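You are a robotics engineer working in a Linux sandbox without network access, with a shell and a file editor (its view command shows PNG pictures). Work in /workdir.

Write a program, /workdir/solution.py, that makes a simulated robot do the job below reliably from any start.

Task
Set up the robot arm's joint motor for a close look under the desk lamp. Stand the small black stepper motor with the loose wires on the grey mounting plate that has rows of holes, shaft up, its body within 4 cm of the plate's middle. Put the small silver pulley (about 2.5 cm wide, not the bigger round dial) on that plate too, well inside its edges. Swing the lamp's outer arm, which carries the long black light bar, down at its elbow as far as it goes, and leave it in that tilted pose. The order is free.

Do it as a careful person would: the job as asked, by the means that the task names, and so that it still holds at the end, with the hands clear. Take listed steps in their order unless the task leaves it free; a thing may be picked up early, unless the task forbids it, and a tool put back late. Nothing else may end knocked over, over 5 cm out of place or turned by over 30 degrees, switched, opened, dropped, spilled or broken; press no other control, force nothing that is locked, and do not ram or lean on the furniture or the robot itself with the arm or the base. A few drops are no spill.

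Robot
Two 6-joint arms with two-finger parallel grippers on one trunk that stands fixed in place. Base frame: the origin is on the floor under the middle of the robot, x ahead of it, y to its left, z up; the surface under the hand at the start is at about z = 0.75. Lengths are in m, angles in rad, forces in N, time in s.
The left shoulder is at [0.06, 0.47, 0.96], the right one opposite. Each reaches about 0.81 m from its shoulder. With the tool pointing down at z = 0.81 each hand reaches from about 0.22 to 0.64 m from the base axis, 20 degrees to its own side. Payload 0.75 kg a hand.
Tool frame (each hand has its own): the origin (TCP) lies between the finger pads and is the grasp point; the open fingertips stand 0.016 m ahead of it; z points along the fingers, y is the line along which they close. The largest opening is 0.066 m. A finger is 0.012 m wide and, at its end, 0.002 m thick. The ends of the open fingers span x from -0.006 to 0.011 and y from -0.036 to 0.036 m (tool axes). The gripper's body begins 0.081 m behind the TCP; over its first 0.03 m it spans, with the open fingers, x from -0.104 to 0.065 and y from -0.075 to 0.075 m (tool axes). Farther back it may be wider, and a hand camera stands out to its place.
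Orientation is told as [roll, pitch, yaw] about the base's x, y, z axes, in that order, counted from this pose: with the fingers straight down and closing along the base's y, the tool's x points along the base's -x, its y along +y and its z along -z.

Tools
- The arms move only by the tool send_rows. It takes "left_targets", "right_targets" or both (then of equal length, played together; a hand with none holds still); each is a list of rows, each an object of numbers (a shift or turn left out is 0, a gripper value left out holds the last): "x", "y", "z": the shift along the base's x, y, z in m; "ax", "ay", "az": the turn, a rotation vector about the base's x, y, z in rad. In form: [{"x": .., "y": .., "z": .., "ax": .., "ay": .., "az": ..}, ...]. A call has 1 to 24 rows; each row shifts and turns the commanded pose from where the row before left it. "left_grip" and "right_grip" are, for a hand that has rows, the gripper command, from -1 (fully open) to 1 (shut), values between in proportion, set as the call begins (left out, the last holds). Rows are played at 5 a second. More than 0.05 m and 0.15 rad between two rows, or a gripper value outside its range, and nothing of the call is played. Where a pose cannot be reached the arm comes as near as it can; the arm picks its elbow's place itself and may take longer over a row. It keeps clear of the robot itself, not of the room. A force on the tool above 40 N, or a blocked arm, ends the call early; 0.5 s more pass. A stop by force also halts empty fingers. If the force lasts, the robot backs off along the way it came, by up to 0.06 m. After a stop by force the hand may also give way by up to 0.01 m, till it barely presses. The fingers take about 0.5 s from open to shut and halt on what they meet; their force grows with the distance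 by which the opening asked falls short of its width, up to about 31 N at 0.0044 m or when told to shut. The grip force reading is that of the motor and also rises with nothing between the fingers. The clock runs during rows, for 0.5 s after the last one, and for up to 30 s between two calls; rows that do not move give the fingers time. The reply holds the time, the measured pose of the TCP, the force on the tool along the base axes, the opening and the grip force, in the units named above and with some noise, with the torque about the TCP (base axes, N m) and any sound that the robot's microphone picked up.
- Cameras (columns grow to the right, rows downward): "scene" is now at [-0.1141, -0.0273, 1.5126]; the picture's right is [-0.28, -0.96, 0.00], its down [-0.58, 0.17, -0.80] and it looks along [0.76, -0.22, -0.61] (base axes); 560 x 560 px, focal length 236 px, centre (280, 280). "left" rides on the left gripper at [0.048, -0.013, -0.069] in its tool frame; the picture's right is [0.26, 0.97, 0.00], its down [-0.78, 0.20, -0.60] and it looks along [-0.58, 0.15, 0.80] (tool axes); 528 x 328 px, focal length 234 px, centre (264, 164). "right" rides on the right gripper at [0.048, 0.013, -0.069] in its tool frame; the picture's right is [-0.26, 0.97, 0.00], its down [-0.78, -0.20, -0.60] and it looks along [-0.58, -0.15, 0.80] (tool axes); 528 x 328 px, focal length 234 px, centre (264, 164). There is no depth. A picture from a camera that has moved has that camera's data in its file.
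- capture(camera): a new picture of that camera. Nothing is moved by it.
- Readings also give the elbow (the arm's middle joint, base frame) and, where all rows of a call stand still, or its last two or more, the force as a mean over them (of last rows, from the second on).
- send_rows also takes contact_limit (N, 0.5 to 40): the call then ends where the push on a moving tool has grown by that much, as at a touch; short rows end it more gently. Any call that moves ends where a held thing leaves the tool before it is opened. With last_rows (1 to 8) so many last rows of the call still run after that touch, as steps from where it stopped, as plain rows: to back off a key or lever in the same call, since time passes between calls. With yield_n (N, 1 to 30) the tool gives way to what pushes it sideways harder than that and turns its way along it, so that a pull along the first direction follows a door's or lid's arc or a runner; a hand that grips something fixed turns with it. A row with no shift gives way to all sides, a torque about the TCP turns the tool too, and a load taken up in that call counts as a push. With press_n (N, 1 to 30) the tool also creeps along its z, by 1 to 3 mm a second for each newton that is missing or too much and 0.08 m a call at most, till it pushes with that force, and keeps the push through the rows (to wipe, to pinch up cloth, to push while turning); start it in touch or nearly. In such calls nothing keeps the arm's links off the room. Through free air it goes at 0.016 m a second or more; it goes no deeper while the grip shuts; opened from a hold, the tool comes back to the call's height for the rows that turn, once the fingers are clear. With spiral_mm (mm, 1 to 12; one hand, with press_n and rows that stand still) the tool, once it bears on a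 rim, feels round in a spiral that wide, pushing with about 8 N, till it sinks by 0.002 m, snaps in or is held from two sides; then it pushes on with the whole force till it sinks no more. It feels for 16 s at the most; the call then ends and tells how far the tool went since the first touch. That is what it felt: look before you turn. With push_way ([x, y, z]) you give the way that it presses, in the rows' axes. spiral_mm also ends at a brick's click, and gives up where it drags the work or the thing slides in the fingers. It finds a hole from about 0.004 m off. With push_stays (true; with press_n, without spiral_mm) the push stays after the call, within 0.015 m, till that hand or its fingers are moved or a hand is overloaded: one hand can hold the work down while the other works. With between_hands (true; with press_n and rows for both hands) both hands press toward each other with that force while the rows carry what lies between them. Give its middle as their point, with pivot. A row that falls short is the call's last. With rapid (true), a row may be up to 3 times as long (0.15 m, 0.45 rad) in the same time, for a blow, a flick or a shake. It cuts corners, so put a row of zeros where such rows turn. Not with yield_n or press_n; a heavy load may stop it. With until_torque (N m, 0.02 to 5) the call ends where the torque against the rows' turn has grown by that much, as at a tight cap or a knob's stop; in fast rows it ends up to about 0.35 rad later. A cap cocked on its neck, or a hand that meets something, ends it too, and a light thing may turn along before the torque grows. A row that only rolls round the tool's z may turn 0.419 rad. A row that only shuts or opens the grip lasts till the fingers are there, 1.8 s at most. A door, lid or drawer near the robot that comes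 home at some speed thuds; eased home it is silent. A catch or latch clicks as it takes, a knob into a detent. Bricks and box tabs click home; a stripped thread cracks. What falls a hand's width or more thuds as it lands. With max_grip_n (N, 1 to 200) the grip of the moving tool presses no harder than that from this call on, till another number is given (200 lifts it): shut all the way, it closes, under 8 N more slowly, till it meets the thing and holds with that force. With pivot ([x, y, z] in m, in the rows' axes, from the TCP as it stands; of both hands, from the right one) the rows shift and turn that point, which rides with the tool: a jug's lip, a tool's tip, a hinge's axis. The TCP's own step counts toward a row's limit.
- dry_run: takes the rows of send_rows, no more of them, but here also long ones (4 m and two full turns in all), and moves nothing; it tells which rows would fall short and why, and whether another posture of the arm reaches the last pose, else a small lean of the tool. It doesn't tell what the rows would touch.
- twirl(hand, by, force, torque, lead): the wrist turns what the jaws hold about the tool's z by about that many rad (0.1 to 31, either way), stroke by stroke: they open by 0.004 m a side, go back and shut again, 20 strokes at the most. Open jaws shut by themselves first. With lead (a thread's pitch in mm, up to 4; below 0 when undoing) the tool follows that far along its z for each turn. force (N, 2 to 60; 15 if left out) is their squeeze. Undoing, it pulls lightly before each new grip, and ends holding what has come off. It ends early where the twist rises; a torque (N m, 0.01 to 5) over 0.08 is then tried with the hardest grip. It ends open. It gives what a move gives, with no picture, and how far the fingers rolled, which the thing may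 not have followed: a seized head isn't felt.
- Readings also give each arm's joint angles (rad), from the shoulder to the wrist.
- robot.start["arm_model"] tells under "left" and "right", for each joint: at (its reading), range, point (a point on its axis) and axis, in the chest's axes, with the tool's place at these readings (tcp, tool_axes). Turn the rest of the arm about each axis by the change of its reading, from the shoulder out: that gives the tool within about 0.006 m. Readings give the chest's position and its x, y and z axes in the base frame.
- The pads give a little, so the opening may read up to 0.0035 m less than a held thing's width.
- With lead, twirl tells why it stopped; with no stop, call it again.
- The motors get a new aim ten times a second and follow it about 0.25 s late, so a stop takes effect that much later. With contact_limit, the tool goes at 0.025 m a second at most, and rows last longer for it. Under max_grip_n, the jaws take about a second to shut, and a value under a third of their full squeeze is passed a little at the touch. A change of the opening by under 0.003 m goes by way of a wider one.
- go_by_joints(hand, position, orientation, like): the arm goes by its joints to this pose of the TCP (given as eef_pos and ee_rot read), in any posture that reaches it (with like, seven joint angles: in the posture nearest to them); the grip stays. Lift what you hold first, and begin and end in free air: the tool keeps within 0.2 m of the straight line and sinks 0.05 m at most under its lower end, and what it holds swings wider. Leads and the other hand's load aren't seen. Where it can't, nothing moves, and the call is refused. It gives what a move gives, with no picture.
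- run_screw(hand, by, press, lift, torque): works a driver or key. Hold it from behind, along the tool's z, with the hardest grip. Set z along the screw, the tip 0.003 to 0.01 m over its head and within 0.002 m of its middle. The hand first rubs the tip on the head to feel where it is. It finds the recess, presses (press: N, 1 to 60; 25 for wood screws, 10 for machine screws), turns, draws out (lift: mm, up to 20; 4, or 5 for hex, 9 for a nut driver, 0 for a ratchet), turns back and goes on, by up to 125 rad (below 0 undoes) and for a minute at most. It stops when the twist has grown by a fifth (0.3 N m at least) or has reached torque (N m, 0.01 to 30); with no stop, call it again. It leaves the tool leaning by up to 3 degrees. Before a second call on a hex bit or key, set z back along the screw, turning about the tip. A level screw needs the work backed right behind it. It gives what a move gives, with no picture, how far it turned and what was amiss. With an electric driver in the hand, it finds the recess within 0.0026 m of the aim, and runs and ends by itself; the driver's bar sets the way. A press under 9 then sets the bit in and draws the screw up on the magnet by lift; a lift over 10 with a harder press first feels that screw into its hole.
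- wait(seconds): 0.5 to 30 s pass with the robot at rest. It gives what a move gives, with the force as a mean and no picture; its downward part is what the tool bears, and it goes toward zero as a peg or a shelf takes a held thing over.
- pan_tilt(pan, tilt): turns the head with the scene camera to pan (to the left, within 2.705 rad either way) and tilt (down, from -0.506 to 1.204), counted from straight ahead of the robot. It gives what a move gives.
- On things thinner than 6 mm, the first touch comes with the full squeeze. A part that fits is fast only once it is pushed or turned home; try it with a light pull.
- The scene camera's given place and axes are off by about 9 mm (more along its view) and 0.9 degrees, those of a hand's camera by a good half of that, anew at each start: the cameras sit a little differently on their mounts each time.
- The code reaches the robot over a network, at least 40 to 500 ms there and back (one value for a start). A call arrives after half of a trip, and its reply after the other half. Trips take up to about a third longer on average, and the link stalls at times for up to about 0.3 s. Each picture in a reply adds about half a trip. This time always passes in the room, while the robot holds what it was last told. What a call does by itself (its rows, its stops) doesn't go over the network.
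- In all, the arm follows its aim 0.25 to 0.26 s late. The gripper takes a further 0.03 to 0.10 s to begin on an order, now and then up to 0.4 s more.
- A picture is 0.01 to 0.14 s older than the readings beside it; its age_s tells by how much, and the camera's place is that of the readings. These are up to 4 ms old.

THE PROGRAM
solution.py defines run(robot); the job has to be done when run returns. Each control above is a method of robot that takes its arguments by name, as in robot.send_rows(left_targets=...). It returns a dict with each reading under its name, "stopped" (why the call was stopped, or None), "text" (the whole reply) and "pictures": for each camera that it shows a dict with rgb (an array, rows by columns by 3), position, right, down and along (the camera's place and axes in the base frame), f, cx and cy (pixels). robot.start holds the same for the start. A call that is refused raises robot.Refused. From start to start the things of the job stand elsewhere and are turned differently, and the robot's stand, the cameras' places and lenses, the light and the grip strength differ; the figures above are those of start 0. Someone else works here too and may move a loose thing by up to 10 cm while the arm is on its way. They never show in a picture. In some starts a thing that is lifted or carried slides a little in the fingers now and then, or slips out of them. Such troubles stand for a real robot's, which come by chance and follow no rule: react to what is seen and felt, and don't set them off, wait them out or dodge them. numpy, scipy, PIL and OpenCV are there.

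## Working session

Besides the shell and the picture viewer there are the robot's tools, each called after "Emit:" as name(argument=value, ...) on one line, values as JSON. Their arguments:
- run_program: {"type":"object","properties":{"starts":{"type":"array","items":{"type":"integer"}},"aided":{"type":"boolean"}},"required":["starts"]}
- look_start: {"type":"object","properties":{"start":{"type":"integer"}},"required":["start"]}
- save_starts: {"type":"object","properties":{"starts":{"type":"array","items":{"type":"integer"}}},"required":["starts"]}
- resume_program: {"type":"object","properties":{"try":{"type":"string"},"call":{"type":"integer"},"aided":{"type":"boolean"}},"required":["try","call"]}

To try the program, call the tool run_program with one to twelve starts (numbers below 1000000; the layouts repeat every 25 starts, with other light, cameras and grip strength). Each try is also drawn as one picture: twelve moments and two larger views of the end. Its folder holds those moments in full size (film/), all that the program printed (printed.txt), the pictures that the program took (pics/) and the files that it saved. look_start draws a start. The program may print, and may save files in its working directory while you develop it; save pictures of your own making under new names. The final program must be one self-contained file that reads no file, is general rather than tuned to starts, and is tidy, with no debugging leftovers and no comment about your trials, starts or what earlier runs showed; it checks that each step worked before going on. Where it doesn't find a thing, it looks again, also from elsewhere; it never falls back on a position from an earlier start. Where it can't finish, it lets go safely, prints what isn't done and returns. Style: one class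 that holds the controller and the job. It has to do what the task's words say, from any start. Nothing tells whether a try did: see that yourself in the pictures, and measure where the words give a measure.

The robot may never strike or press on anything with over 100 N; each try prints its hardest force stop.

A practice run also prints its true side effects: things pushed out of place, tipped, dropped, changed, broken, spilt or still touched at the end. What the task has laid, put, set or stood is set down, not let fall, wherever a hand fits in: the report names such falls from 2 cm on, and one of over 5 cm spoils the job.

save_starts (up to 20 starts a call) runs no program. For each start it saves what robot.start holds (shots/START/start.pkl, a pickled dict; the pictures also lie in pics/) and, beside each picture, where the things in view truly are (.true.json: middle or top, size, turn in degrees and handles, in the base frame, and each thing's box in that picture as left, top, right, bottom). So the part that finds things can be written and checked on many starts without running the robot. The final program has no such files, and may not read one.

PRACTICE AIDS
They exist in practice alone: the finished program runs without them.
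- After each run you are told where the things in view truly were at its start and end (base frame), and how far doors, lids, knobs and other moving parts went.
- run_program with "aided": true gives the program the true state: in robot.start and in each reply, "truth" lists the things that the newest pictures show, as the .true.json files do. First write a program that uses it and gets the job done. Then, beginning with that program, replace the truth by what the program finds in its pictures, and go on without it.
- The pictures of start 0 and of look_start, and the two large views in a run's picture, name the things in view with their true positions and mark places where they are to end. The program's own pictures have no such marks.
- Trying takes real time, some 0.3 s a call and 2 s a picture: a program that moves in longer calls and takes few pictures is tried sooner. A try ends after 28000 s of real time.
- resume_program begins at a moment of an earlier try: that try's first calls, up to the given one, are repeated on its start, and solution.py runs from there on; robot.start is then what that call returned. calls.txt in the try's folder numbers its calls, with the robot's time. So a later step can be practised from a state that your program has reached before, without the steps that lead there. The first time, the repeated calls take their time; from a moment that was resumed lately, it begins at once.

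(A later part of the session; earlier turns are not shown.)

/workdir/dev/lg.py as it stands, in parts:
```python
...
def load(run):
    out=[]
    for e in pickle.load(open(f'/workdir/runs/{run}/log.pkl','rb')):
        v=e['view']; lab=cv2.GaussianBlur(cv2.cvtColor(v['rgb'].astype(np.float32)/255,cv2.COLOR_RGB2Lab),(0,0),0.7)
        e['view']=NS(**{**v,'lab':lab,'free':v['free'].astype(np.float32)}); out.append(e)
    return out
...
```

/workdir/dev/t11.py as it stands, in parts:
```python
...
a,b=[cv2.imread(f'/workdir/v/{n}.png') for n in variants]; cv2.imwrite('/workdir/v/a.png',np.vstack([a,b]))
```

Emit:
run_program(starts=[200,201,202,203,204,205,206,207,208,209,210,211])

```text
start 200: the program ran to its end; ended at 257 s after 153 calls; force stops 1, the hardest at 40 N; side effects: none; picture: runs/026_start200/film.png
truly, at the start (base frame, m): stepper motor middle [0.389, 0.034, 0.766], turned 1.0 degrees; mounting plate top [0.626, -0.097, 0.766], turned -90.0 degrees; large pulley middle [0.39, -0.067, 0.757], turned 114.0 degrees; lamp head middle [0.559, -0.298, 1.253], turned to -25.0 degrees (shut -25.0, open 25.0); bolt middle [0.3, -0.62, 0.759], turned -10.0 degrees; nut middle [0.375, -0.615, 0.754], turned -90.0 degrees; run switch middle [0.367, -0.711, 0.794], turned to -22.0 degrees (shut -22.0, open 22.0); bolt middle [0.29, -0.655, 0.759], turned 7.0 degrees; steel parts dish middle [0.36, 0.66, 0.771], turned -90.0 degrees; nut middle [0.385, -0.645, 0.754], turned -70.0 degrees
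truly, at the end (base frame, m): stepper motor middle [0.658, -0.059, 0.782], turned 39.0 degrees; mounting plate top [0.626, -0.097, 0.766], turned -90.0 degrees; large pulley middle [0.577, -0.186, 0.773], turned 98.0 degrees; lamp head middle [0.633, -0.298, 1.104], turned to 25.0 degrees (shut -25.0, open 25.0); bolt middle [0.3, -0.62, 0.759], turned -10.0 degrees; bolt middle [0.29, -0.655, 0.759], turned 7.0 degrees; nut middle [0.375, -0.615, 0.754], turned -90.0 degrees; washer middle [0.42, -0.62, 0.751], turned -90.0 degrees; washer middle [0.44, -0.65, 0.751], turned -90.0 degrees; motor test jig middle [0.385, -0.76, 0.78], turned -90.0 degrees; test disc middle [0.385, -0.8, 0.822], turned to -0.0 degrees (shut 0.0, open 360.0); supply lead middle [0.57, -0.631, 0.753]; supply lead middle [0.612, -0.616, 0.753]
truly, parts that move: lamp head turns from -25 (shut) to 25 (open) degrees: -25 at the start, -25 to 25 on the way, 25 at the end; run switch turns from -22 (shut) to 22 (open) degrees: -22 at the start, -22 to -22 on the way, -22 at the end; kitchen scale tare button slides from 0 (shut) to 2 (open) mm: -0 at the start, -0 to -0 on the way, -0 at the end; test disc turns from 0 (shut) to 360 (open) degrees: -0 at the start, -0 to -0 on the way, -0 at the end; space key slides from 0 (shut) to 4 (open) mm: -0 at the start, -0 to -0 on the way, -0 at the end; right alt key slides from 0 (shut) to 4 (open) mm: -0 at the start, -0 to -0 on the way, -0 at the end; system key slides from 0 (shut) to 4 (open) mm: -0 at the start, -0 to -0 on the way, -0 at the end; comma key slides from 0 (shut) to 4 (open) mm: -0 at the start, -0 to -0 on the way, -0 at the end
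Done.

start 201: the program ran to its end; ended at 140 s after 113 calls; force stops 0; side effects: none; picture: runs/026_start201/film.png
truly, at the start (base frame, m): stepper motor middle [0.353, 0.006, 0.766], turned 100.0 degrees; mounting plate top [0.576, -0.097, 0.766], turned -90.0 degrees; large pulley middle [0.259, -0.225, 0.757], turned 96.0 degrees; lamp head middle [0.509, -0.298, 1.253], turned to -25.0 degrees (shut -25.0, open 25.0); nut middle [0.325, -0.615, 0.754], turned -90.0 degrees; bolt middle [0.25, -0.62, 0.759], turned -10.0 degrees; steel parts dish middle [0.31, 0.66, 0.771], turned -90.0 degrees; run switch middle [0.317, -0.711, 0.794], turned to -22.0 degrees (shut -22.0, open 22.0); washer middle [0.37, -0.62, 0.751], turned -90.0 degrees; nut middle [0.335, -0.645, 0.754], turned -70.0 degrees; bolt middle [0.24, -0.655, 0.759], turned 7.0 degrees
truly, at the end (base frame, m): stepper motor middle [0.61, -0.076, 0.782], turned 36.0 degrees; mounting plate top [0.576, -0.097, 0.766], turned -90.0 degrees; large pulley middle [0.543, -0.18, 0.773], turned 85.0 degrees; lamp head middle [0.583, -0.298, 1.104], turned to 25.0 degrees (shut -25.0, open 25.0); bolt middle [0.25, -0.62, 0.759], turned -10.0 degrees; nut middle [0.325, -0.615, 0.754], turned -90.0 degrees; bolt middle [0.24, -0.655, 0.759], turned 7.0 degrees; washer middle [0.37, -0.62, 0.751], turned -90.0 degrees; nut middle [0.335, -0.645, 0.754], turned -70.0 degrees; steel parts dish middle [0.31, 0.66, 0.771], turned -90.0 degrees; run switch middle [0.317, -0.711, 0.794], turned to -22.0 degrees (shut -22.0, open 22.0); motor test jig middle [0.335, -0.76, 0.78], turned -90.0 degrees; test disc middle [0.335, -0.8, 0.822], turned to -0.0 degrees (shut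 0.0, open 360.0); supply lead middle [0.52, -0.631, 0.753]; kitchen scale tare button middle [0.234, 0.805, 0.769], slid to -0.0 (shut 0.0, open 0.002); supply lead middle [0.562, -0.616, 0.753]
truly, parts that move: lamp head turns from -25 (shut) to 25 (open) degrees: -25 at the start, -25 to 25 on the way, 25 at the end; run switch turns from -22 (shut) to 22 (open) degrees: -22 at the start, -22 to -22 on the way, -22 at the end; kitchen scale tare button slides from 0 (shut) to 2 (open) mm: -0 at the start, -0 to -0 on the way, -0 at the end; test disc turns from 0 (shut) to 360 (open) degrees: -0 at the start, -0 to -0 on the way, -0 at the end; motor shaft turns from 0 (shut) to 360 (open) degrees: 0 at the start, 0 to 0 on the way, 0 at the end; right shift key slides from 0 (shut) to 4 (open) mm: -0 at the start, -0 to -0 on the way, -0 at the end; space key slides from 0 (shut) to 4 (open) mm: -0 at the start, -0 to -0 on the way, -0 at the end; alt key slides from 0 (shut) to 4 (open) mm: -0 at the start, -0 to -0 on the way, -0 at the end
Done.

start 202: the program ran to its end; ended at 258 s after 159 calls; force stops 0; side effects: none; picture: runs/026_start202/film.png
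truly, at the start (base frame, m): stepper motor middle [0.355, 0.112, 0.766], turned -84.0 degrees; mounting plate top [0.626, -0.097, 0.766], turned -90.0 degrees; large pulley middle [0.367, -0.226, 0.757], turned -51.0 degrees; lamp head middle [0.559, -0.298, 1.253], turned to -25.0 degrees (shut -25.0, open 25.0); bolt middle [0.3, -0.62, 0.759], turned -10.0 degrees; nut middle [0.375, -0.615, 0.754], turned -90.0 degrees; bolt middle [0.29, -0.655, 0.759], turned 7.0 degrees; steel parts dish middle [0.36, 0.66, 0.771], turned -90.0 degrees; nut middle [0.385, -0.645, 0.754], turned -70.0 degrees
truly, at the end (base frame, m): stepper motor middle [0.657, -0.05, 0.782], turned 40.0 degrees; mounting plate top [0.626, -0.097, 0.766], turned -90.0 degrees; large pulley middle [0.585, -0.206, 0.773], turned -69.0 degrees; lamp head middle [0.633, -0.298, 1.104], turned to 25.0 degrees (shut -25.0, open 25.0); bolt middle [0.3, -0.62, 0.759], turned -10.0 degrees; bolt middle [0.29, -0.655, 0.759], turned 7.0 degrees; nut middle [0.375, -0.615, 0.754], turned -90.0 degrees; washer middle [0.42, -0.62, 0.751], turned -90.0 degrees; steel parts dish middle [0.36, 0.66, 0.771], turned -90.0 degrees; washer middle [0.44, -0.65, 0.751], turned -90.0 degrees; motor test jig middle [0.385, -0.76, 0.78], turned -90.0 degrees; test disc middle [0.385, -0.8, 0.822], turned to -0.0 degrees (shut 0.0, open 360.0); supply lead middle [0.57, -0.631, 0.753]; supply lead middle [0.612, -0.616, 0.753]
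truly, parts that move: lamp head turns from -25 (shut) to 25 (open) degrees: -25 at the start, -25 to 25 on the way, 25 at the end; kitchen scale tare button slides from 0 (shut) to 2 (open) mm: -0 at the start, -0 to -0 on the way, -0 at the end; test disc turns from 0 (shut) to 360 (open) degrees: -0 at the start, -0 to -0 on the way, -0 at the end; down arrow key slides from 0 (shut) to 4 (open) mm: -0 at the start, -0 to -0 on the way, -0 at the end; left arrow key slides from 0 (shut) to 4 (open) mm: -0 at the start, -0 to -0 on the way, -0 at the end; right ctrl key slides from 0 (shut) to 4 (open) mm: -0 at the start, -0 to -0 on the way, -0 at the end; menu key slides from 0 (shut) to 4 (open) mm: -0 at the start, -0 to -0 on the way, -0 at the end; right arrow key slides from 0 (shut) to 4 (open) mm: -0 at the start, -0 to -0 on the way, -0 at the end
Done.

start 203: the program ran to its end; ended at 229 s after 145 calls; force stops 0; side effects: none; picture: runs/026_start203/film.png
truly, at the start (base frame, m): stepper motor middle [0.365, 0.202, 0.766], turned 110.0 degrees; mounting plate top [0.626, -0.097, 0.766], turned -90.0 degrees; large pulley middle [0.465, -0.265, 0.757], turned 119.0 degrees; lamp head middle [0.559, -0.298, 1.253], turned to -25.0 degrees (shut -25.0, open 25.0); bolt middle [0.3, -0.62, 0.759], turned -10.0 degrees; nut middle [0.375, -0.615, 0.754], turned -90.0 degrees; steel parts dish middle [0.36, 0.66, 0.771], turned -90.0 degrees; bolt middle [0.29, -0.655, 0.759], turned 7.0 degrees; run switch middle [0.367, -0.711, 0.794], turned to -22.0 degrees (shut -22.0, open 22.0)
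truly, at the end (base frame, m): stepper motor middle [0.664, -0.081, 0.782], turned 34.0 degrees; mounting plate top [0.626, -0.097, 0.766], turned -90.0 degrees; large pulley middle [0.598, -0.18, 0.773], turned 127.0 degrees; lamp head middle [0.633, -0.298, 1.104], turned to 25.0 degrees (shut -25.0, open 25.0); bolt middle [0.3, -0.62, 0.759], turned -10.0 degrees; nut middle [0.375, -0.615, 0.754], turned -90.0 degrees; bolt middle [0.29, -0.655, 0.759], turned 7.0 degrees; washer middle [0.42, -0.62, 0.751], turned -90.0 degrees; run switch middle [0.367, -0.711, 0.794], turned to -22.0 degrees (shut -22.0, open 22.0); steel parts dish middle [0.36, 0.66, 0.771], turned -90.0 degrees; motor test jig middle [0.385, -0.76, 0.78], turned -90.0 degrees; test disc middle [0.385, -0.8, 0.822], turned to -0.0 degrees (shut 0.0, open 360.0); supply lead middle [0.57, -0.631, 0.753]; supply lead middle [0.612, -0.616, 0.753]; kitchen scale middle [0.37, 0.86, 0.759], turned -90.0 degrees
truly, parts that move: lamp head turns from -25 (shut) to 25 (open) degrees: -25 at the start, -25 to 25 on the way, 25 at the end; run switch turns from -22 (shut) to 22 (open) degrees: -22 at the start, -22 to -22 on the way, -22 at the end; kitchen scale tare button slides from 0 (shut) to 2 (open) mm: -0 at the start, -0 to -0 on the way, -0 at the end; motor shaft turns from 0 (shut) to 360 (open) degrees: -0 at the start, -0 to -0 on the way, 0 at the end; test disc turns from 0 (shut) to 360 (open) degrees: -0 at the start, -0 to -0 on the way, -0 at the end; right arrow key slides from 0 (shut) to 4 (open) mm: -0 at the start, -0 to -0 on the way, -0 at the end; down arrow key slides from 0 (shut) to 4 (open) mm: -0 at the start, -0 to -0 on the way, -0 at the end; left arrow key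 slides from 0 (shut) to 4 (open) mm: -0 at the start, -0 to -0 on the way, -0 at the end
Done.

start 204: the program ran to its end; ended at 257 s after 190 calls; force stops 0; side effects: none; picture: runs/026_start204/film.png
truly, at the start (base frame, m): stepper motor middle [0.308, 0.104, 0.766], turned -150.0 degrees; mounting plate top [0.626, -0.147, 0.766], turned -90.0 degrees; large pulley middle [0.388, -0.268, 0.757], turned 47.0 degrees; lamp head middle [0.559, -0.348, 1.253], turned to -25.0 degrees (shut -25.0, open 25.0); steel parts dish middle [0.36, 0.61, 0.771], turned -90.0 degrees; bolt middle [0.3, -0.67, 0.759], turned -10.0 degrees
truly, at the end (base frame, m): stepper motor middle [0.647, -0.094, 0.782], turned 35.0 degrees; mounting plate top [0.626, -0.147, 0.766], turned -90.0 degrees; large pulley middle [0.634, -0.24, 0.773], turned 29.0 degrees; lamp head middle [0.636, -0.348, 1.108], turned to 25.0 degrees (shut -25.0, open 25.0); steel parts dish middle [0.36, 0.61, 0.771], turned -90.0 degrees; bolt middle [0.3, -0.67, 0.759], turned -10.0 degrees; bolt middle [0.29, -0.705, 0.759], turned 7.0 degrees; washer middle [0.42, -0.67, 0.751], turned -90.0 degrees; run switch middle [0.367, -0.761, 0.794], turned to -22.0 degrees (shut -22.0, open 22.0); motor test jig middle [0.385, -0.81, 0.78], turned -90.0 degrees; test disc middle [0.385, -0.85, 0.822], turned to -0.0 degrees (shut 0.0, open 360.0); kitchen scale middle [0.37, 0.81, 0.759], turned -90.0 degrees; supply lead middle [0.57, -0.681, 0.753]; supply lead middle [0.612, -0.666, 0.753]
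truly, parts that move: lamp head turns from -25 (shut) to 25 (open) degrees: -25 at the start, -25 to 25 on the way, 25 at the end; kitchen scale tare button slides from 0 (shut) to 2 (open) mm: -0 at the start, -0 to -0 on the way, -0 at the end; test disc turns from 0 (shut) to 360 (open) degrees: -0 at the start, -0 to -0 on the way, -0 at the end; down arrow key slides from 0 (shut) to 4 (open) mm: -0 at the start, -0 to -0 on the way, -0 at the end; right arrow key slides from 0 (shut) to 4 (open) mm: -0 at the start, -0 to -0 on the way, -0 at the end; up arrow key slides from 0 (shut) to 4 (open) mm: -0 at the start, -0 to -0 on the way, -0 at the end; left arrow key slides from 0 (shut) to 4 (open) mm: -0 at the start, -0 to -0 on the way, -0 at the end; right ctrl key slides from 0 (shut) to 4 (open) mm: -0 at the start, -0 to -0 on the way, -0 at the end
Done.

start 205: the program ran to its end; ended at 171 s after 116 calls; force stops 0; side effects: none; picture: runs/026_start205/film.png
truly, at the start (base frame, m): stepper motor middle [0.326, 0.137, 0.766], turned 73.0 degrees; mounting plate top [0.626, -0.097, 0.766], turned -90.0 degrees; large pulley middle [0.345, -0.177, 0.757], turned -114.0 degrees; lamp head middle [0.559, -0.298, 1.253], turned to -25.0 degrees (shut -25.0, open 25.0); bolt middle [0.3, -0.62, 0.759], turned -10.0 degrees; nut middle [0.375, -0.615, 0.754], turned -90.0 degrees; steel parts dish middle [0.36, 0.66, 0.771], turned -90.0 degrees; bolt middle [0.29, -0.655, 0.759], turned 7.0 degrees
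truly, at the end (base frame, m): stepper motor middle [0.664, -0.061, 0.782], turned 34.0 degrees; mounting plate top [0.626, -0.097, 0.766], turned -90.0 degrees; large pulley middle [0.583, -0.191, 0.773], turned -128.0 degrees; lamp head middle [0.633, -0.298, 1.104], turned to 25.0 degrees (shut -25.0, open 25.0); bolt middle [0.3, -0.62, 0.759], turned -10.0 degrees; bolt middle [0.29, -0.655, 0.759], turned 7.0 degrees; nut middle [0.375, -0.615, 0.754], turned -90.0 degrees; steel parts dish middle [0.36, 0.66, 0.771], turned -90.0 degrees; washer middle [0.42, -0.62, 0.751], turned -90.0 degrees; run switch middle [0.367, -0.711, 0.794], turned to -22.0 degrees (shut -22.0, open 22.0); washer middle [0.44, -0.65, 0.751], turned -90.0 degrees; motor test jig middle [0.385, -0.76, 0.78], turned -90.0 degrees; test disc middle [0.385, -0.8, 0.822], turned to -0.0 degrees (shut 0.0, open 360.0); supply lead middle [0.57, -0.631, 0.753]; supply lead middle [0.612, -0.616, 0.753]; crumpled tissue middle [0.628, 0.347, 0.764]
truly, parts that move: lamp head turns from -25 (shut) to 25 (open) degrees: -25 at the start, -25 to 25 on the way, 25 at the end; kitchen scale tare button slides from 0 (shut) to 2 (open) mm: -0 at the start, -0 to -0 on the way, -0 at the end; test disc turns from 0 (shut) to 360 (open) degrees: -0 at the start, -0 to -0 on the way, -0 at the end; system key slides from 0 (shut) to 4 (open) mm: -0 at the start, -0 to -0 on the way, -0 at the end; right arrow key slides from 0 (shut) to 4 (open) mm: -0 at the start, -0 to -0 on the way, -0 at the end; right alt key slides from 0 (shut) to 4 (open) mm: -0 at the start, -0 to -0 on the way, -0 at the end; down arrow key slides from 0 (shut) to 4 (open) mm: -0 at the start, -0 to -0 on the way,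 -0 at the end; space key slides from 0 (shut) to 4 (open) mm: -0 at the start, -0 to -0 on the way, -0 at the end
Done.

start 206: the program ran to its end; ended at 226 s after 214 calls; force stops 0; side effects: none; picture: runs/026_start206/film.png
truly, at the start (base frame, m): stepper motor middle [0.244, 0.054, 0.766], turned -98.0 degrees; mounting plate top [0.576, -0.097, 0.766], turned -90.0 degrees; large pulley middle [0.246, -0.109, 0.757], turned -52.0 degrees; lamp head middle [0.509, -0.298, 1.253], turned to -25.0 degrees (shut -25.0, open 25.0); nut middle [0.325, -0.615, 0.754], turned -90.0 degrees; bolt middle [0.25, -0.62, 0.759], turned -10.0 degrees; run switch middle [0.317, -0.711, 0.794], turned to -22.0 degrees (shut -22.0, open 22.0); washer middle [0.37, -0.62, 0.751], turned -90.0 degrees; steel parts dish middle [0.31, 0.66, 0.771], turned -90.0 degrees; upper door latch middle [0.679, -0.465, 0.934], turned to 0.0 degrees (shut 0.0, open 90.0); nut middle [0.335, -0.645, 0.754], turned -70.0 degrees; bolt middle [0.24, -0.655, 0.759], turned 7.0 degrees
truly, at the end (base frame, m): stepper motor middle [0.592, -0.042, 0.782], turned 40.0 degrees; mounting plate top [0.576, -0.097, 0.766], turned -90.0 degrees; large pulley middle [0.538, -0.169, 0.773], turned -156.0 degrees; lamp head middle [0.583, -0.298, 1.104], turned to 25.0 degrees (shut -25.0, open 25.0); bolt middle [0.25, -0.62, 0.759], turned -10.0 degrees; nut middle [0.325, -0.615, 0.754], turned -90.0 degrees; bolt middle [0.24, -0.655, 0.759], turned 7.0 degrees; nut middle [0.335, -0.645, 0.754], turned -70.0 degrees; washer middle [0.37, -0.62, 0.751], turned -90.0 degrees; run switch middle [0.317, -0.711, 0.794], turned to -22.0 degrees (shut -22.0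, open 22.0); steel parts dish middle [0.31, 0.66, 0.771], turned -90.0 degrees; washer middle [0.39, -0.65, 0.751], turned -90.0 degrees; motor test jig middle [0.335, -0.76, 0.78], turned -90.0 degrees; test disc middle [0.335, -0.8, 0.822], turned to -0.0 degrees (shut 0.0, open 360.0); supply lead middle [0.52, -0.631, 0.753]; supply lead middle [0.562, -0.616, 0.753]
truly, parts that move: lamp head turns from -25 (shut) to 25 (open) degrees: -25 at the start, -25 to 25 on the way, 25 at the end; run switch turns from -22 (shut) to 22 (open) degrees: -22 at the start, -22 to -22 on the way, -22 at the end; upper door latch turns from 0 (shut) to 90 (open) degrees: 0 at the start, 0 to 0 on the way, 0 at the end; kitchen scale tare button slides from 0 (shut) to 2 (open) mm: -0 at the start, -0 to -0 on the way, -0 at the end; test disc turns from 0 (shut) to 360 (open) degrees: -0 at the start, -0 to -0 on the way, -0 at the end; motor shaft turns from 0 (shut) to 360 (open) degrees: 0 at the start, 0 to 0 on the way, -0 at the end; space key slides from 0 (shut) to 4 (open) mm: -0 at the start, -0 to -0 on the way, -0 at the end; computer side door turns from 0 (shut) to 50 (open) degrees: 0 at the start, 0 to 0 on the way, 0 at the end
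Done.

start 207: the program ran to its end; ended at 753 s after 425 calls; force stops 0; side effects: none; picture: runs/026_start207/film.png
truly, at the start (base frame, m): stepper motor middle [0.424, 0.133, 0.766], turned -46.0 degrees; mounting plate top [0.626, -0.097, 0.766], turned -90.0 degrees; large pulley middle [0.447, -0.283, 0.757], turned 13.0 degrees; lamp head middle [0.559, -0.298, 1.253], turned to -25.0 degrees (shut -25.0, open 25.0); bolt middle [0.3, -0.62, 0.759], turned -10.0 degrees; nut middle [0.375, -0.615, 0.754], turned -90.0 degrees; run switch middle [0.367, -0.711, 0.794], turned to -22.0 degrees (shut -22.0, open 22.0); bolt middle [0.29, -0.655, 0.759], turned 7.0 degrees; steel parts dish middle [0.36, 0.66, 0.771], turned -90.0 degrees; nut middle [0.385, -0.645, 0.754], turned -70.0 degrees
truly, at the end (base frame, m): stepper motor middle [0.546, -0.083, 0.797], turned 135.0 degrees; mounting plate top [0.634, -0.098, 0.766], turned -92.0 degrees; large pulley middle [0.608, -0.188, 0.773], turned 16.0 degrees; lamp head middle [0.636, -0.298, 1.118], turned to 25.0 degrees (shut -25.0, open 25.0); bolt middle [0.3, -0.62, 0.759], turned -10.0 degrees; bolt middle [0.29, -0.655, 0.759], turned 7.0 degrees; nut middle [0.375, -0.615, 0.754], turned -90.0 degrees; steel parts dish middle [0.36, 0.66, 0.771], turned -90.0 degrees; nut middle [0.385, -0.645, 0.754], turned -70.0 degrees; run switch middle [0.367, -0.711, 0.794], turned to -22.0 degrees (shut -22.0, open 22.0); washer middle [0.42, -0.62, 0.751], turned -90.0 degrees; washer middle [0.44, -0.65, 0.751], turned -90.0 degrees; motor test jig middle [0.385, -0.76, 0.78], turned -90.0 degrees; test disc middle [0.385, -0.8, 0.822], turned to -0.0 degrees (shut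 0.0, open 360.0); supply lead middle [0.57, -0.631, 0.753]; supply lead middle [0.612, -0.616, 0.753]
truly, parts that move: lamp head turns from -25 (shut) to 25 (open) degrees: -25 at the start, -25 to 25 on the way, 25 at the end; run switch turns from -22 (shut) to 22 (open) degrees: -22 at the start, -22 to -22 on the way, -22 at the end; kitchen scale tare button slides from 0 (shut) to 2 (open) mm: -0 at the start, -0 to -0 on the way, -0 at the end; motor shaft turns from 0 (shut) to 360 (open) degrees: 0 at the start, -171.6 to 0 on the way, -170.8 at the end; test disc turns from 0 (shut) to 360 (open) degrees: -0 at the start, -0 to -0 on the way, -0 at the end; upper door latch turns from 0 (shut) to 90 (open) degrees: 0 at the start, 0 to 0 on the way, 0 at the end; right arrow key slides from 0 (shut) to 4 (open) mm: -0 at the start, -0 to -0 on the way, -0 at the end; down arrow key slides from 0 (shut) to 4 (open) mm: -0 at the start, -0 to -0 on the way, -0 at the end
Not done: motor

start 208: the program ran to its end; ended at 322 s after 210 calls; force stops 0; side effects: none; picture: runs/026_start208/film.png
truly, at the start (base frame, m): stepper motor middle [0.325, 0.075, 0.766], turned -66.0 degrees; mounting plate top [0.626, -0.097, 0.766], turned -90.0 degrees; large pulley middle [0.481, -0.268, 0.757], turned -134.0 degrees; lamp head middle [0.559, -0.298, 1.253], turned to -25.0 degrees (shut -25.0, open 25.0); bolt middle [0.3, -0.62, 0.759], turned -10.0 degrees; nut middle [0.375, -0.615, 0.754], turned -90.0 degrees; bolt middle [0.29, -0.655, 0.759], turned 7.0 degrees; steel parts dish middle [0.36, 0.66, 0.771], turned -90.0 degrees; nut middle [0.385, -0.645, 0.754], turned -70.0 degrees
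truly, at the end (base frame, m): stepper motor middle [0.663, -0.047, 0.782], turned 36.0 degrees; mounting plate top [0.626, -0.097, 0.766], turned -90.0 degrees; large pulley middle [0.592, -0.195, 0.773], turned -129.0 degrees; lamp head middle [0.633, -0.298, 1.104], turned to 25.0 degrees (shut -25.0, open 25.0); bolt middle [0.3, -0.62, 0.759], turned -10.0 degrees; bolt middle [0.29, -0.655, 0.759], turned 7.0 degrees; nut middle [0.375, -0.615, 0.754], turned -90.0 degrees; nut middle [0.385, -0.645, 0.754], turned -70.0 degrees; steel parts dish middle [0.36, 0.66, 0.771], turned -90.0 degrees; washer middle [0.42, -0.62, 0.751], turned -90.0 degrees; washer middle [0.44, -0.65, 0.751], turned -90.0 degrees; motor test jig middle [0.385, -0.76, 0.78], turned -90.0 degrees; test disc middle [0.385, -0.8, 0.822], turned to -0.0 degrees (shut 0.0, open 360.0); supply lead middle [0.57, -0.631, 0.753]; supply lead middle [0.612, -0.616, 0.753]; crumpled tissue middle [0.628, 0.347, 0.764]
truly, parts that move: lamp head turns from -25 (shut) to 25 (open) degrees: -25 at the start, -25 to 25 on the way, 25 at the end; kitchen scale tare button slides from 0 (shut) to 2 (open) mm: -0 at the start, -0 to -0 on the way, -0 at the end; test disc turns from 0 (shut) to 360 (open) degrees: -0 at the start, -0 to -0 on the way, -0 at the end; upper door latch turns from 0 (shut) to 90 (open) degrees: 0 at the start, 0 to 0 on the way, 0 at the end; right shift key slides from 0 (shut) to 4 (open) mm: -0 at the start, -0 to -0 on the way, -0 at the end; right arrow key slides from 0 (shut) to 4 (open) mm: -0 at the start, -0 to -0 on the way, -0 at the end; down arrow key slides from 0 (shut) to 4 (open) mm: -0 at the start, -0 to -0 on the way, -0 at the end; left arrow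 key slides from 0 (shut) to 4 (open) mm: -0 at the start, -0 to -0 on the way, -0 at the end
Done.

start 209: the program ran to its end; ended at 163 s after 125 calls; force stops 0; side effects: none; picture: runs/026_start209/film.png
truly, at the start (base frame, m): stepper motor middle [0.372, -0.025, 0.766], turned 14.0 degrees; mounting plate top [0.626, -0.147, 0.766], turned -90.0 degrees; large pulley middle [0.487, -0.308, 0.757], turned -168.0 degrees; lamp head middle [0.559, -0.348, 1.253], turned to -25.0 degrees (shut -25.0, open 25.0); steel parts dish middle [0.36, 0.61, 0.771], turned -90.0 degrees; bolt middle [0.3, -0.67, 0.759], turned -10.0 degrees
truly, at the end (base frame, m): stepper motor middle [0.655, -0.096, 0.782], turned 27.0 degrees; mounting plate top [0.626, -0.147, 0.766], turned -90.0 degrees; lamp head middle [0.633, -0.348, 1.104], turned to 25.0 degrees (shut -25.0, open 25.0); steel parts dish middle [0.36, 0.61, 0.771], turned -90.0 degrees; bolt middle [0.3, -0.67, 0.759], turned -10.0 degrees; nut middle [0.375, -0.665, 0.754], turned -90.0 degrees; bolt middle [0.29, -0.705, 0.759], turned 7.0 degrees; nut middle [0.385, -0.695, 0.754], turned -70.0 degrees; washer middle [0.42, -0.67, 0.751], turned -90.0 degrees; kitchen scale tare button middle [0.284, 0.755, 0.769], slid to -0.0 (shut 0.0, open 0.002); washer middle [0.44, -0.7, 0.751], turned -90.0 degrees; motor test jig middle [0.385, -0.81, 0.78], turned -90.0 degrees; kitchen scale middle [0.37, 0.81, 0.759], turned -90.0 degrees; test disc middle [0.385, -0.85, 0.822], turned to -0.0 degrees (shut 0.0, open 360.0); supply lead middle [0.57, -0.681, 0.753]; supply lead middle [0.612, -0.666, 0.753]
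truly, parts that move: lamp head turns from -25 (shut) to 25 (open) degrees: -25 at the start, -25 to 25 on the way, 25 at the end; kitchen scale tare button slides from 0 (shut) to 2 (open) mm: -0 at the start, -0 to -0 on the way, -0 at the end; test disc turns from 0 (shut) to 360 (open) degrees: -0 at the start, -0 to -0 on the way, -0 at the end; upper door latch turns from 0 (shut) to 90 (open) degrees: 0 at the start, 0 to 0 on the way, 0 at the end; space key slides from 0 (shut) to 4 (open) mm: -0 at the start, -0 to -0 on the way, -0 at the end; right arrow key slides from 0 (shut) to 4 (open) mm: -0 at the start, -0 to -0 on the way, -0 at the end; down arrow key slides from 0 (shut) to 4 (open) mm: -0 at the start, -0 to -0 on the way, -0 at the end; left arrow key slides from 0 (shut) to 4 (open) mm: -0 at the start, -0 to -0 on the way, -0 at the end
Done.

start 210: the program ran to its end; ended at 239 s after 156 calls; force stops 0; side effects: none; picture: runs/026_start210/film.png
truly, at the start (base frame, m): stepper motor middle [0.444, 0.139, 0.766], turned -37.0 degrees; mounting plate top [0.626, -0.097, 0.766], turned -90.0 degrees; large pulley middle [0.404, -0.161, 0.757], turned -74.0 degrees; lamp head middle [0.559, -0.298, 1.253], turned to -25.0 degrees (shut -25.0, open 25.0); bolt middle [0.3, -0.62, 0.759], turned -10.0 degrees; nut middle [0.375, -0.615, 0.754], turned -90.0 degrees; steel parts dish middle [0.36, 0.66, 0.771], turned -90.0 degrees; run switch middle [0.367, -0.711, 0.794], turned to -22.0 degrees (shut -22.0, open 22.0); bolt middle [0.29, -0.655, 0.759], turned 7.0 degrees; nut middle [0.385, -0.645, 0.754], turned -70.0 degrees
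truly, at the end (base frame, m): stepper motor middle [0.659, -0.058, 0.782], turned 36.0 degrees; mounting plate top [0.626, -0.097, 0.766], turned -90.0 degrees; large pulley middle [0.605, -0.172, 0.773], turned -92.0 degrees; lamp head middle [0.633, -0.298, 1.104], turned to 25.0 degrees (shut -25.0, open 25.0); bolt middle [0.3, -0.62, 0.759], turned -10.0 degrees; bolt middle [0.29, -0.655, 0.759], turned 7.0 degrees; nut middle [0.375, -0.615, 0.754], turned -90.0 degrees; steel parts dish middle [0.36, 0.66, 0.771], turned -90.0 degrees; washer middle [0.42, -0.62, 0.751], turned -90.0 degrees; run switch middle [0.367, -0.711, 0.794], turned to -22.0 degrees (shut -22.0, open 22.0); washer middle [0.44, -0.65, 0.751], turned -90.0 degrees; motor test jig middle [0.385, -0.76, 0.78], turned -90.0 degrees; test disc middle [0.385, -0.8, 0.822], turned to -0.0 degrees (shut 0.0, open 360.0); supply lead middle [0.57, -0.631, 0.753]; supply lead middle [0.612, -0.616, 0.753]; kitchen scale middle [0.37, 0.86, 0.759], turned -90.0 degrees
truly, parts that move: lamp head turns from -25 (shut) to 25 (open) degrees: -25 at the start, -25 to 25 on the way, 25 at the end; run switch turns from -22 (shut) to 22 (open) degrees: -22 at the start, -22 to -22 on the way, -22 at the end; kitchen scale tare button slides from 0 (shut) to 2 (open) mm: -0 at the start, -0 to -0 on the way, -0 at the end; motor shaft turns from 0 (shut) to 360 (open) degrees: 0 at the start, 0 to 0 on the way, 0 at the end; test disc turns from 0 (shut) to 360 (open) degrees: -0 at the start, -0 to -0 on the way, -0 at the end; space key slides from 0 (shut) to 4 (open) mm: -0 at the start, -0 to -0 on the way, -0 at the end; system key slides from 0 (shut) to 4 (open) mm: -0 at the start, -0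 to -0 on the way, -0 at the end; right alt key slides from 0 (shut) to 4 (open) mm: -0 at the start, -0 to -0 on the way, -0 at the end
Done.

start 211: the program ran to its end; ended at 204 s after 153 calls; force stops 0; side effects: none; picture: runs/026_start211/film.png
truly, at the start (base frame, m): stepper motor middle [0.445, 0.166, 0.766], turned 44.0 degrees; mounting plate top [0.626, -0.097, 0.766], turned -90.0 degrees; large pulley middle [0.336, -0.301, 0.757], turned 121.0 degrees; lamp head middle [0.559, -0.298, 1.253], turned to -25.0 degrees (shut -25.0, open 25.0); bolt middle [0.3, -0.62, 0.759], turned -10.0 degrees; nut middle [0.375, -0.615, 0.754], turned -90.0 degrees; bolt middle [0.29, -0.655, 0.759], turned 7.0 degrees; steel parts dish middle [0.36, 0.66, 0.771], turned -90.0 degrees; nut middle [0.385, -0.645, 0.754], turned -70.0 degrees
truly, at the end (base frame, m): stepper motor middle [0.655, -0.05, 0.782], turned 43.0 degrees; mounting plate top [0.626, -0.097, 0.766], turned -90.0 degrees; large pulley middle [0.598, -0.175, 0.773], turned 127.0 degrees; lamp head middle [0.633, -0.298, 1.104], turned to 25.0 degrees (shut -25.0, open 25.0); bolt middle [0.3, -0.62, 0.759], turned -10.0 degrees; bolt middle [0.29, -0.655, 0.759], turned 7.0 degrees; nut middle [0.375, -0.615, 0.754], turned -90.0 degrees; run switch middle [0.367, -0.711, 0.794], turned to -22.0 degrees (shut -22.0, open 22.0); washer middle [0.42, -0.62, 0.751], turned -90.0 degrees; steel parts dish middle [0.36, 0.66, 0.771], turned -90.0 degrees; washer middle [0.44, -0.65, 0.751], turned -90.0 degrees; motor test jig middle [0.385, -0.76, 0.78], turned -90.0 degrees; test disc middle [0.385, -0.8, 0.822], turned to -0.0 degrees (shut 0.0, open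 360.0); supply lead middle [0.57, -0.631, 0.753]; supply lead middle [0.612, -0.616, 0.753]
truly, parts that move: lamp head turns from -25 (shut) to 25 (open) degrees: -25 at the start, -25 to 25 on the way, 25 at the end; kitchen scale tare button slides from 0 (shut) to 2 (open) mm: -0 at the start, -0 to -0 on the way, -0 at the end; motor shaft turns from 0 (shut) to 360 (open) degrees: 0 at the start, 0 to 0 on the way, -0 at the end; test disc turns from 0 (shut) to 360 (open) degrees: -0 at the start, -0 to -0 on the way, -0 at the end; lower door latch turns from 0 (shut) to 90 (open) degrees: -0 at the start, -0 to -0 on the way, -0 at the end; right arrow key slides from 0 (shut) to 4 (open) mm: -0 at the start, -0 to -0 on the way, -0 at the end; down arrow key slides from 0 (shut) to 4 (open) mm: -0 at the start, -0 to -0 on the way, -0 at the end; left arrow key slides from 0 (shut) to 4 (open) mm: -0 at the start, -0 to -0 on the way, -0 at the end
Done.
```

View /workdir/runs/026_start207/film.png

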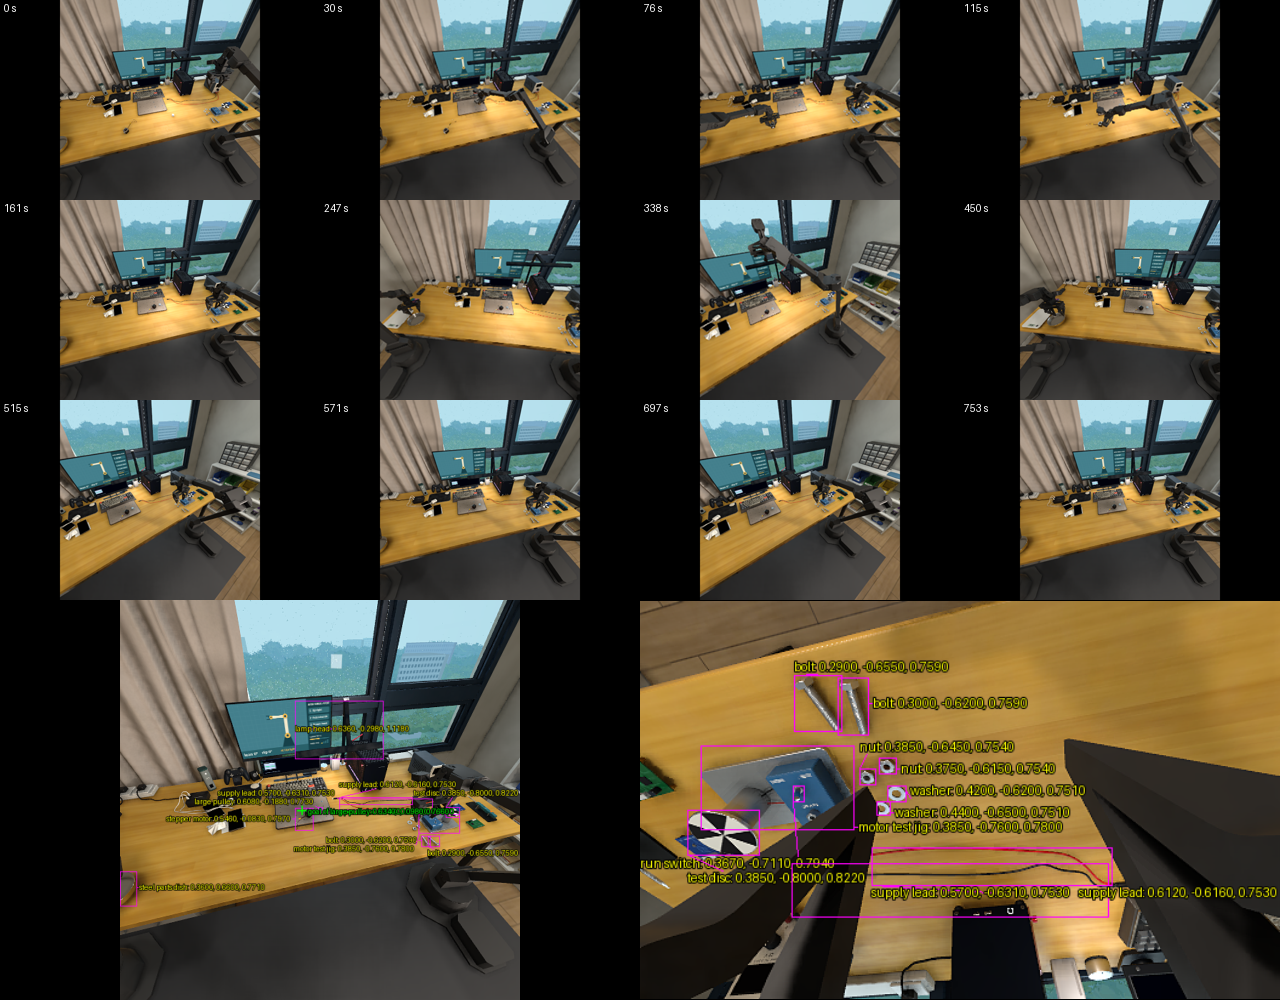

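```bash
cd /workdir && ls runs/026_start207/pics | grep png | tr '\n' ' '; echo; ls runs/026_start209/pics | grep png | tail -8| tr '\n' ' '; grep capture runs/026_start207/calls.txt | awk '{printf "%s:%s ", $1,$2}'
```

```text
000_left.png 000_right.png 000_scene.png 004_scene.png 008_right.png 012_right.png 015_right.png 017_right.png 019_right.png 021_right.png 025_right.png 027_right.png 047_right.png 049_scene.png 052_left.png 057_left.png 060_left.png 062_left.png 064_left.png 067_left.png 070_left.png 073_left.png 075_left.png 095_left.png 101_right.png 104_right.png 106_right.png 108_right.png 111_right.png 114_right.png 133_right.png 136_right.png 140_right.png 142_scene.png 145_right.png 149_right.png 152_right.png 157_left.png 160_left.png 164_left.png 169_right.png 172_right.png 176_right.png 179_scene.png 182_right.png 185_right.png 189_right.png 193_left.png 197_left.png 200_left.png 205_right.png 208_right.png 211_right.png 215_scene.png 218_right.png 221_right.png 224_right.png 228_right.png 231_right.png 234_right.png 239_left.png 282_scene.png 283_scene.png 284_scene.png 287_right.png 290_right.png 293_right.png 298_left.png 301_left.png 304_left.png 309_right.png 312_right.png 315_right.png 318_scene.png 321_right.png 324_right.png 327_right.png 332_left.png 335_left.png 338_left.png 342_right.png 346_right.png 349_right.png 352_scene.png 355_right.png 358_right.png 361_right.png 364_right.png 368_right.png 371_right.png 375_left.png 378_scene.png 379_scene.png 382_right.png 385_right.png 388_right.png 392_left.png 396_left.png 399_left.png 402_left.png 405_left.png 408_left.png 411_scene.png 414_right.png 417_right.png 420_right.png 424_left.png 427_left.png 431_left.png 435_right.png 438_right.png 441_right.png 444_scene.png 447_right.png 450_right.png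 453_right.png 456_right.png 459_right.png 462_right.png 467_left.png 470_scene.png 
084_right.png 086_right.png 089_right.png 105_right.png 108_scene.png 147_scene.png 148_scene.png 149_scene.png 3:6.8 6:12.0 10:15.7 12:17.9 14:19.4 16:21.2 18:22.5 21:25.8 23:29.6 39:45.8 41:49.7 44:52.8 48:60.3 50:62.9 52:64.8 54:66.5 56:68.2 59:71.8 61:76.5 63:81.3 79:100.7 84:114.9 86:117.0 88:118.8 90:120.2 92:121.8 95:125.2 111:144.8 114:149.8 117:154.8 119:160.6 122:164.3 125:170.0 128:175.3 132:183.0 135:188.2 138:193.4 142:201.4 145:207.3 148:212.9 151:219.6 154:223.4 157:229.2 160:234.9 164:243.0 167:248.8 170:254.0 174:261.9 177:267.8 180:273.0 183:280.3 186:284.1 189:289.9 192:295.1 195:299.0 198:305.0 201:310.6 205:320.5 245:385.0 246:385.3 247:385.6 250:389.5 253:395.6 256:401.1 260:409.3 263:415.9 266:421.9 270:430.2 273:436.8 276:442.4 279:449.9 282:453.8 285:460.1 288:465.9 292:474.2 295:480.7 298:486.7 302:494.9 305:501.8 308:507.9 311:515.4 314:519.2 317:526.0 320:531.8 323:536.4 326:542.7 329:548.6 333:558.6 336:570.2 337:570.5 340:574.3 343:580.8 346:586.9 350:595.5 353:601.8 356:607.5 359:612.9 362:618.8 365:624.6 368:630.7 371:634.5 374:641.1 377:647.2 381:655.3 384:662.0 387:668.0 391:676.5 394:683.1 397:689.2 400:696.7 403:700.7 406:707.3 409:713.0 412:717.5 415:724.2 418:730.2 422:740.5 425:753.0 
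```

```bash
cd /workdir && python - <<'E'
import cv2,numpy as np,json
d='runs/026_start207/pics/'
N=['095_left','101_right','104_right','106_right','108_right','111_right','114_right','133_right','136_right']
ims=[]
for n in N:
    im=cv2.imread(d+n+'.png'); cv2.putText(im,n,(5,20),0,0.6,(0,255,0),2); ims.append(im)
    j=json.load(open(d+n+'.json')); print(n,np.round(j['position'],3))
cv2.imwrite('v/a.png',np.vstack([np.hstack(ims[i:i+3]) for i in (0,3,6)]))
E
sed -n 80,113p runs/026_start207/calls.txt | tr '\n' ';'
```

```text
095_left [0.358 0.095 0.971]
101_right [ 0.341 -0.065  0.858]
104_right [ 0.354 -0.043  0.834]
106_right [ 0.359 -0.034  0.823]
108_right [ 0.362 -0.027  0.814]
111_right [ 0.366 -0.023  0.81 ]
114_right [ 0.367 -0.024  0.84 ]
133_right [ 0.507 -0.15   0.979]
136_right [ 0.551 -0.248  0.974]
80 109.1 s send_rows;81 109.2 s dry_run;82 110.5 s send_rows;83 114.8 s send_rows;84 114.9 s capture;85 116.9 s send_rows;86 117.0 s capture;87 118.6 s send_rows;88 118.8 s capture;89 120.1 s send_rows;90 120.2 s capture;91 121.7 s send_rows;92 121.8 s capture;93 123.8 s send_rows;94 125.1 s send_rows;95 125.2 s capture;96 129.5 s send_rows;97 130.6 s send_rows;98 131.6 s send_rows;99 132.7 s send_rows;100 133.7 s send_rows;101 134.8 s send_rows;102 135.8 s send_rows;103 136.9 s send_rows;104 137.9 s send_rows;105 138.9 s send_rows;106 139.8 s send_rows;107 141.4 s send_rows;108 143.3 s send_rows;109 143.4 s dry_run;110 144.7 s send_rows;111 144.8 s capture;112 147.8 s dry_run;113 149.6 s send_rows;
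```

View /workdir/v/a.png

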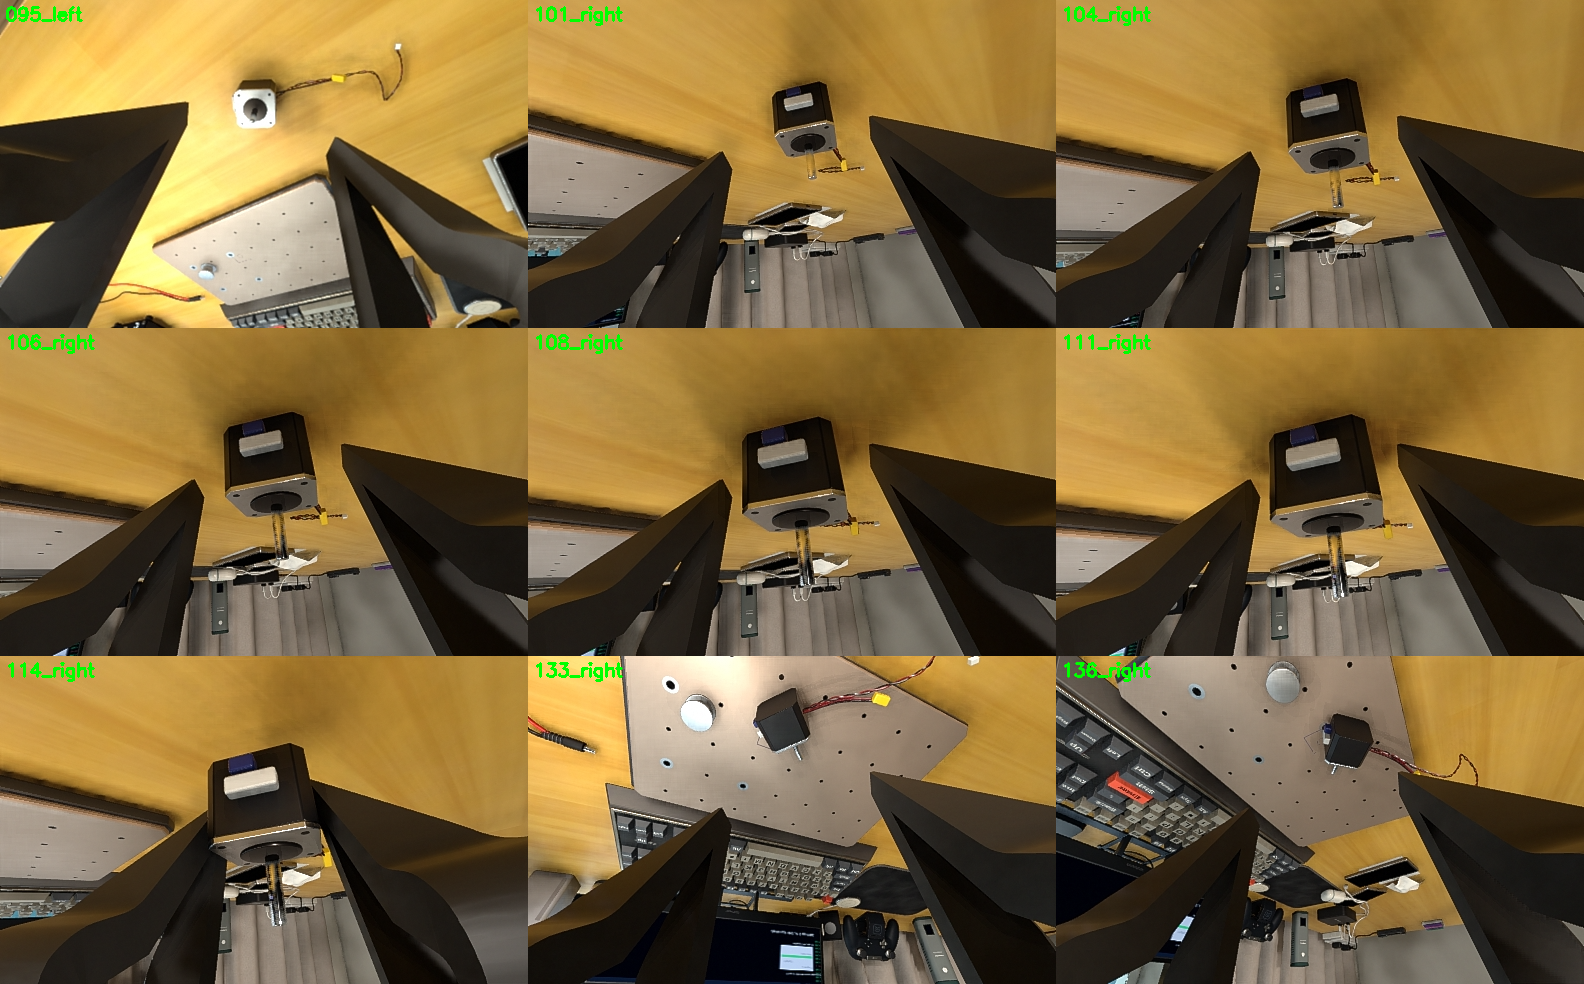

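```bash
cd /workdir && cat > solution.py <<'E'
def run(robot):
    s = robot.start
    print({k: s[k] for k in ("t", "right_eef_pos", "right_ee_rot", "right_opening", "right_force", "stopped")})
    r = robot.capture(camera="right")
    for t in r["truth"]:
        if t["name"] in ("stepper motor", "mounting plate"):
            print(t)
E
```

```text
(no output)
```

Emit:
resume_program(try="026_start207", call=96, aided=true)

```text
start 207: the program ran to its end; ended at 128 s after 1 calls; force stops 0; side effects: stepper motor was let fall 2 cm into its place; picture: runs/027_start207/film.png
truly, at the start (base frame, m): stepper motor middle [0.424, 0.133, 0.766], turned -46.0 degrees; mounting plate top [0.626, -0.097, 0.766], turned -90.0 degrees; large pulley middle [0.447, -0.283, 0.757], turned 13.0 degrees; lamp head middle [0.559, -0.298, 1.253], turned to -25.0 degrees (shut -25.0, open 25.0); bolt middle [0.3, -0.62, 0.759], turned -10.0 degrees; nut middle [0.375, -0.615, 0.754], turned -90.0 degrees; run switch middle [0.367, -0.711, 0.794], turned to -22.0 degrees (shut -22.0, open 22.0); bolt middle [0.29, -0.655, 0.759], turned 7.0 degrees; steel parts dish middle [0.36, 0.66, 0.771], turned -90.0 degrees; nut middle [0.385, -0.645, 0.754], turned -70.0 degrees
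truly, at the end (base frame, m): stepper motor middle [0.488, 0.036, 0.766], turned 78.0 degrees; mounting plate top [0.632, -0.097, 0.766], turned -92.0 degrees; large pulley middle [0.607, -0.188, 0.773], turned 16.0 degrees; lamp head middle [0.559, -0.298, 1.253], turned to -25.0 degrees (shut -25.0, open 25.0); motor shaft middle [0.49, -0.019, 0.793], turned to -59.3 degrees (shut 0.0, open 360.0); mounting plate middle [0.632, -0.097, 0.758], turned -92.0 degrees; space key middle [0.771, -0.048, 0.781], slid to -0.0 (shut 0.0, open 0.004); right alt key middle [0.772, -0.12, 0.78], slid to -0.0 (shut 0.0, open 0.004); system key middle [0.772, -0.144, 0.78], slid to -0.0 (shut 0.0, open 0.004); letter m key middle [0.791, -0.084, 0.782], slid to -0.0 (shut 0.0, open 0.004); comma key middle [0.791, -0.103, 0.782], slid to -0.0 (shut 0.0, open 0.004); menu key middle [0.772, -0.168, 0.78], slid to -0.0 (shut 0.0, open 0.004); dot key middle [0.791, -0.122, 0.782], slid to -0.0 (shut 0.0, open 0.004); slash key middle [0.791, -0.141, 0.782], slid to -0.0 (shut 0.0, open 0.004); right ctrl key middle [0.772, -0.191, 0.78], slid to -0.0 (shut 0.0, open 0.004); letter j key middle [0.81, -0.074, 0.783], slid to -0.0 (shut 0.0, open 0.004)
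truly, parts that move: lamp head turns from -25 (shut) to 25 (open) degrees: -25 at the start, -25 to -25 on the way, -25 at the end; run switch turns from -22 (shut) to 22 (open) degrees: -22 at the start, -22 to -22 on the way, -22 at the end; kitchen scale tare button slides from 0 (shut) to 2 (open) mm: -0 at the start, -0 to -0 on the way, -0 at the end; motor shaft turns from 0 (shut) to 360 (open) degrees: 0 at the start, -59.3 to 0 on the way, -59.3 at the end; test disc turns from 0 (shut) to 360 (open) degrees: -0 at the start, -0 to -0 on the way, -0 at the end; upper door latch turns from 0 (shut) to 90 (open) degrees: 0 at the start, 0 to 0 on the way, 0 at the end; right arrow key slides from 0 (shut) to 4 (open) mm: -0 at the start, -0 to -0 on the way, -0 at the end; right shift key slides from 0 (shut) to 4 (open) mm: -0 at the start, -0 to -0 on the way, -0 at the end
{'t': 127.5, 'right_eef_pos': [0.5593, -0.0697, 0.8034], 'right_ee_rot': [0.004, -0.49, 0.719], 'right_opening': 0.0001, 'right_force': [13.6, 9.9, -1.5], 'stopped': 'stopped in row 14 (right hand): the held thing left the tool; the commanded pose is now the measured one'}
{'name': 'stepper motor', 'centre': [0.488, 0.036, 0.766], 'size': [0.153, 0.061, 0.032], 'yaw': 78.0, 'tilt': 0, 'foot_top_z': [0.75, 0.781]}
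{'name': 'mounting plate', 'top': [0.632, -0.097, 0.766], 'size': [0.264, 0.175], 'yaw': -92.0}
{'name': 'mounting plate', 'centre': [0.632, -0.097, 0.758], 'size': [0.303, 0.207, 0.016], 'yaw': -92.0, 'tilt': 0, 'foot_top_z': [0.75, 0.766]}
```

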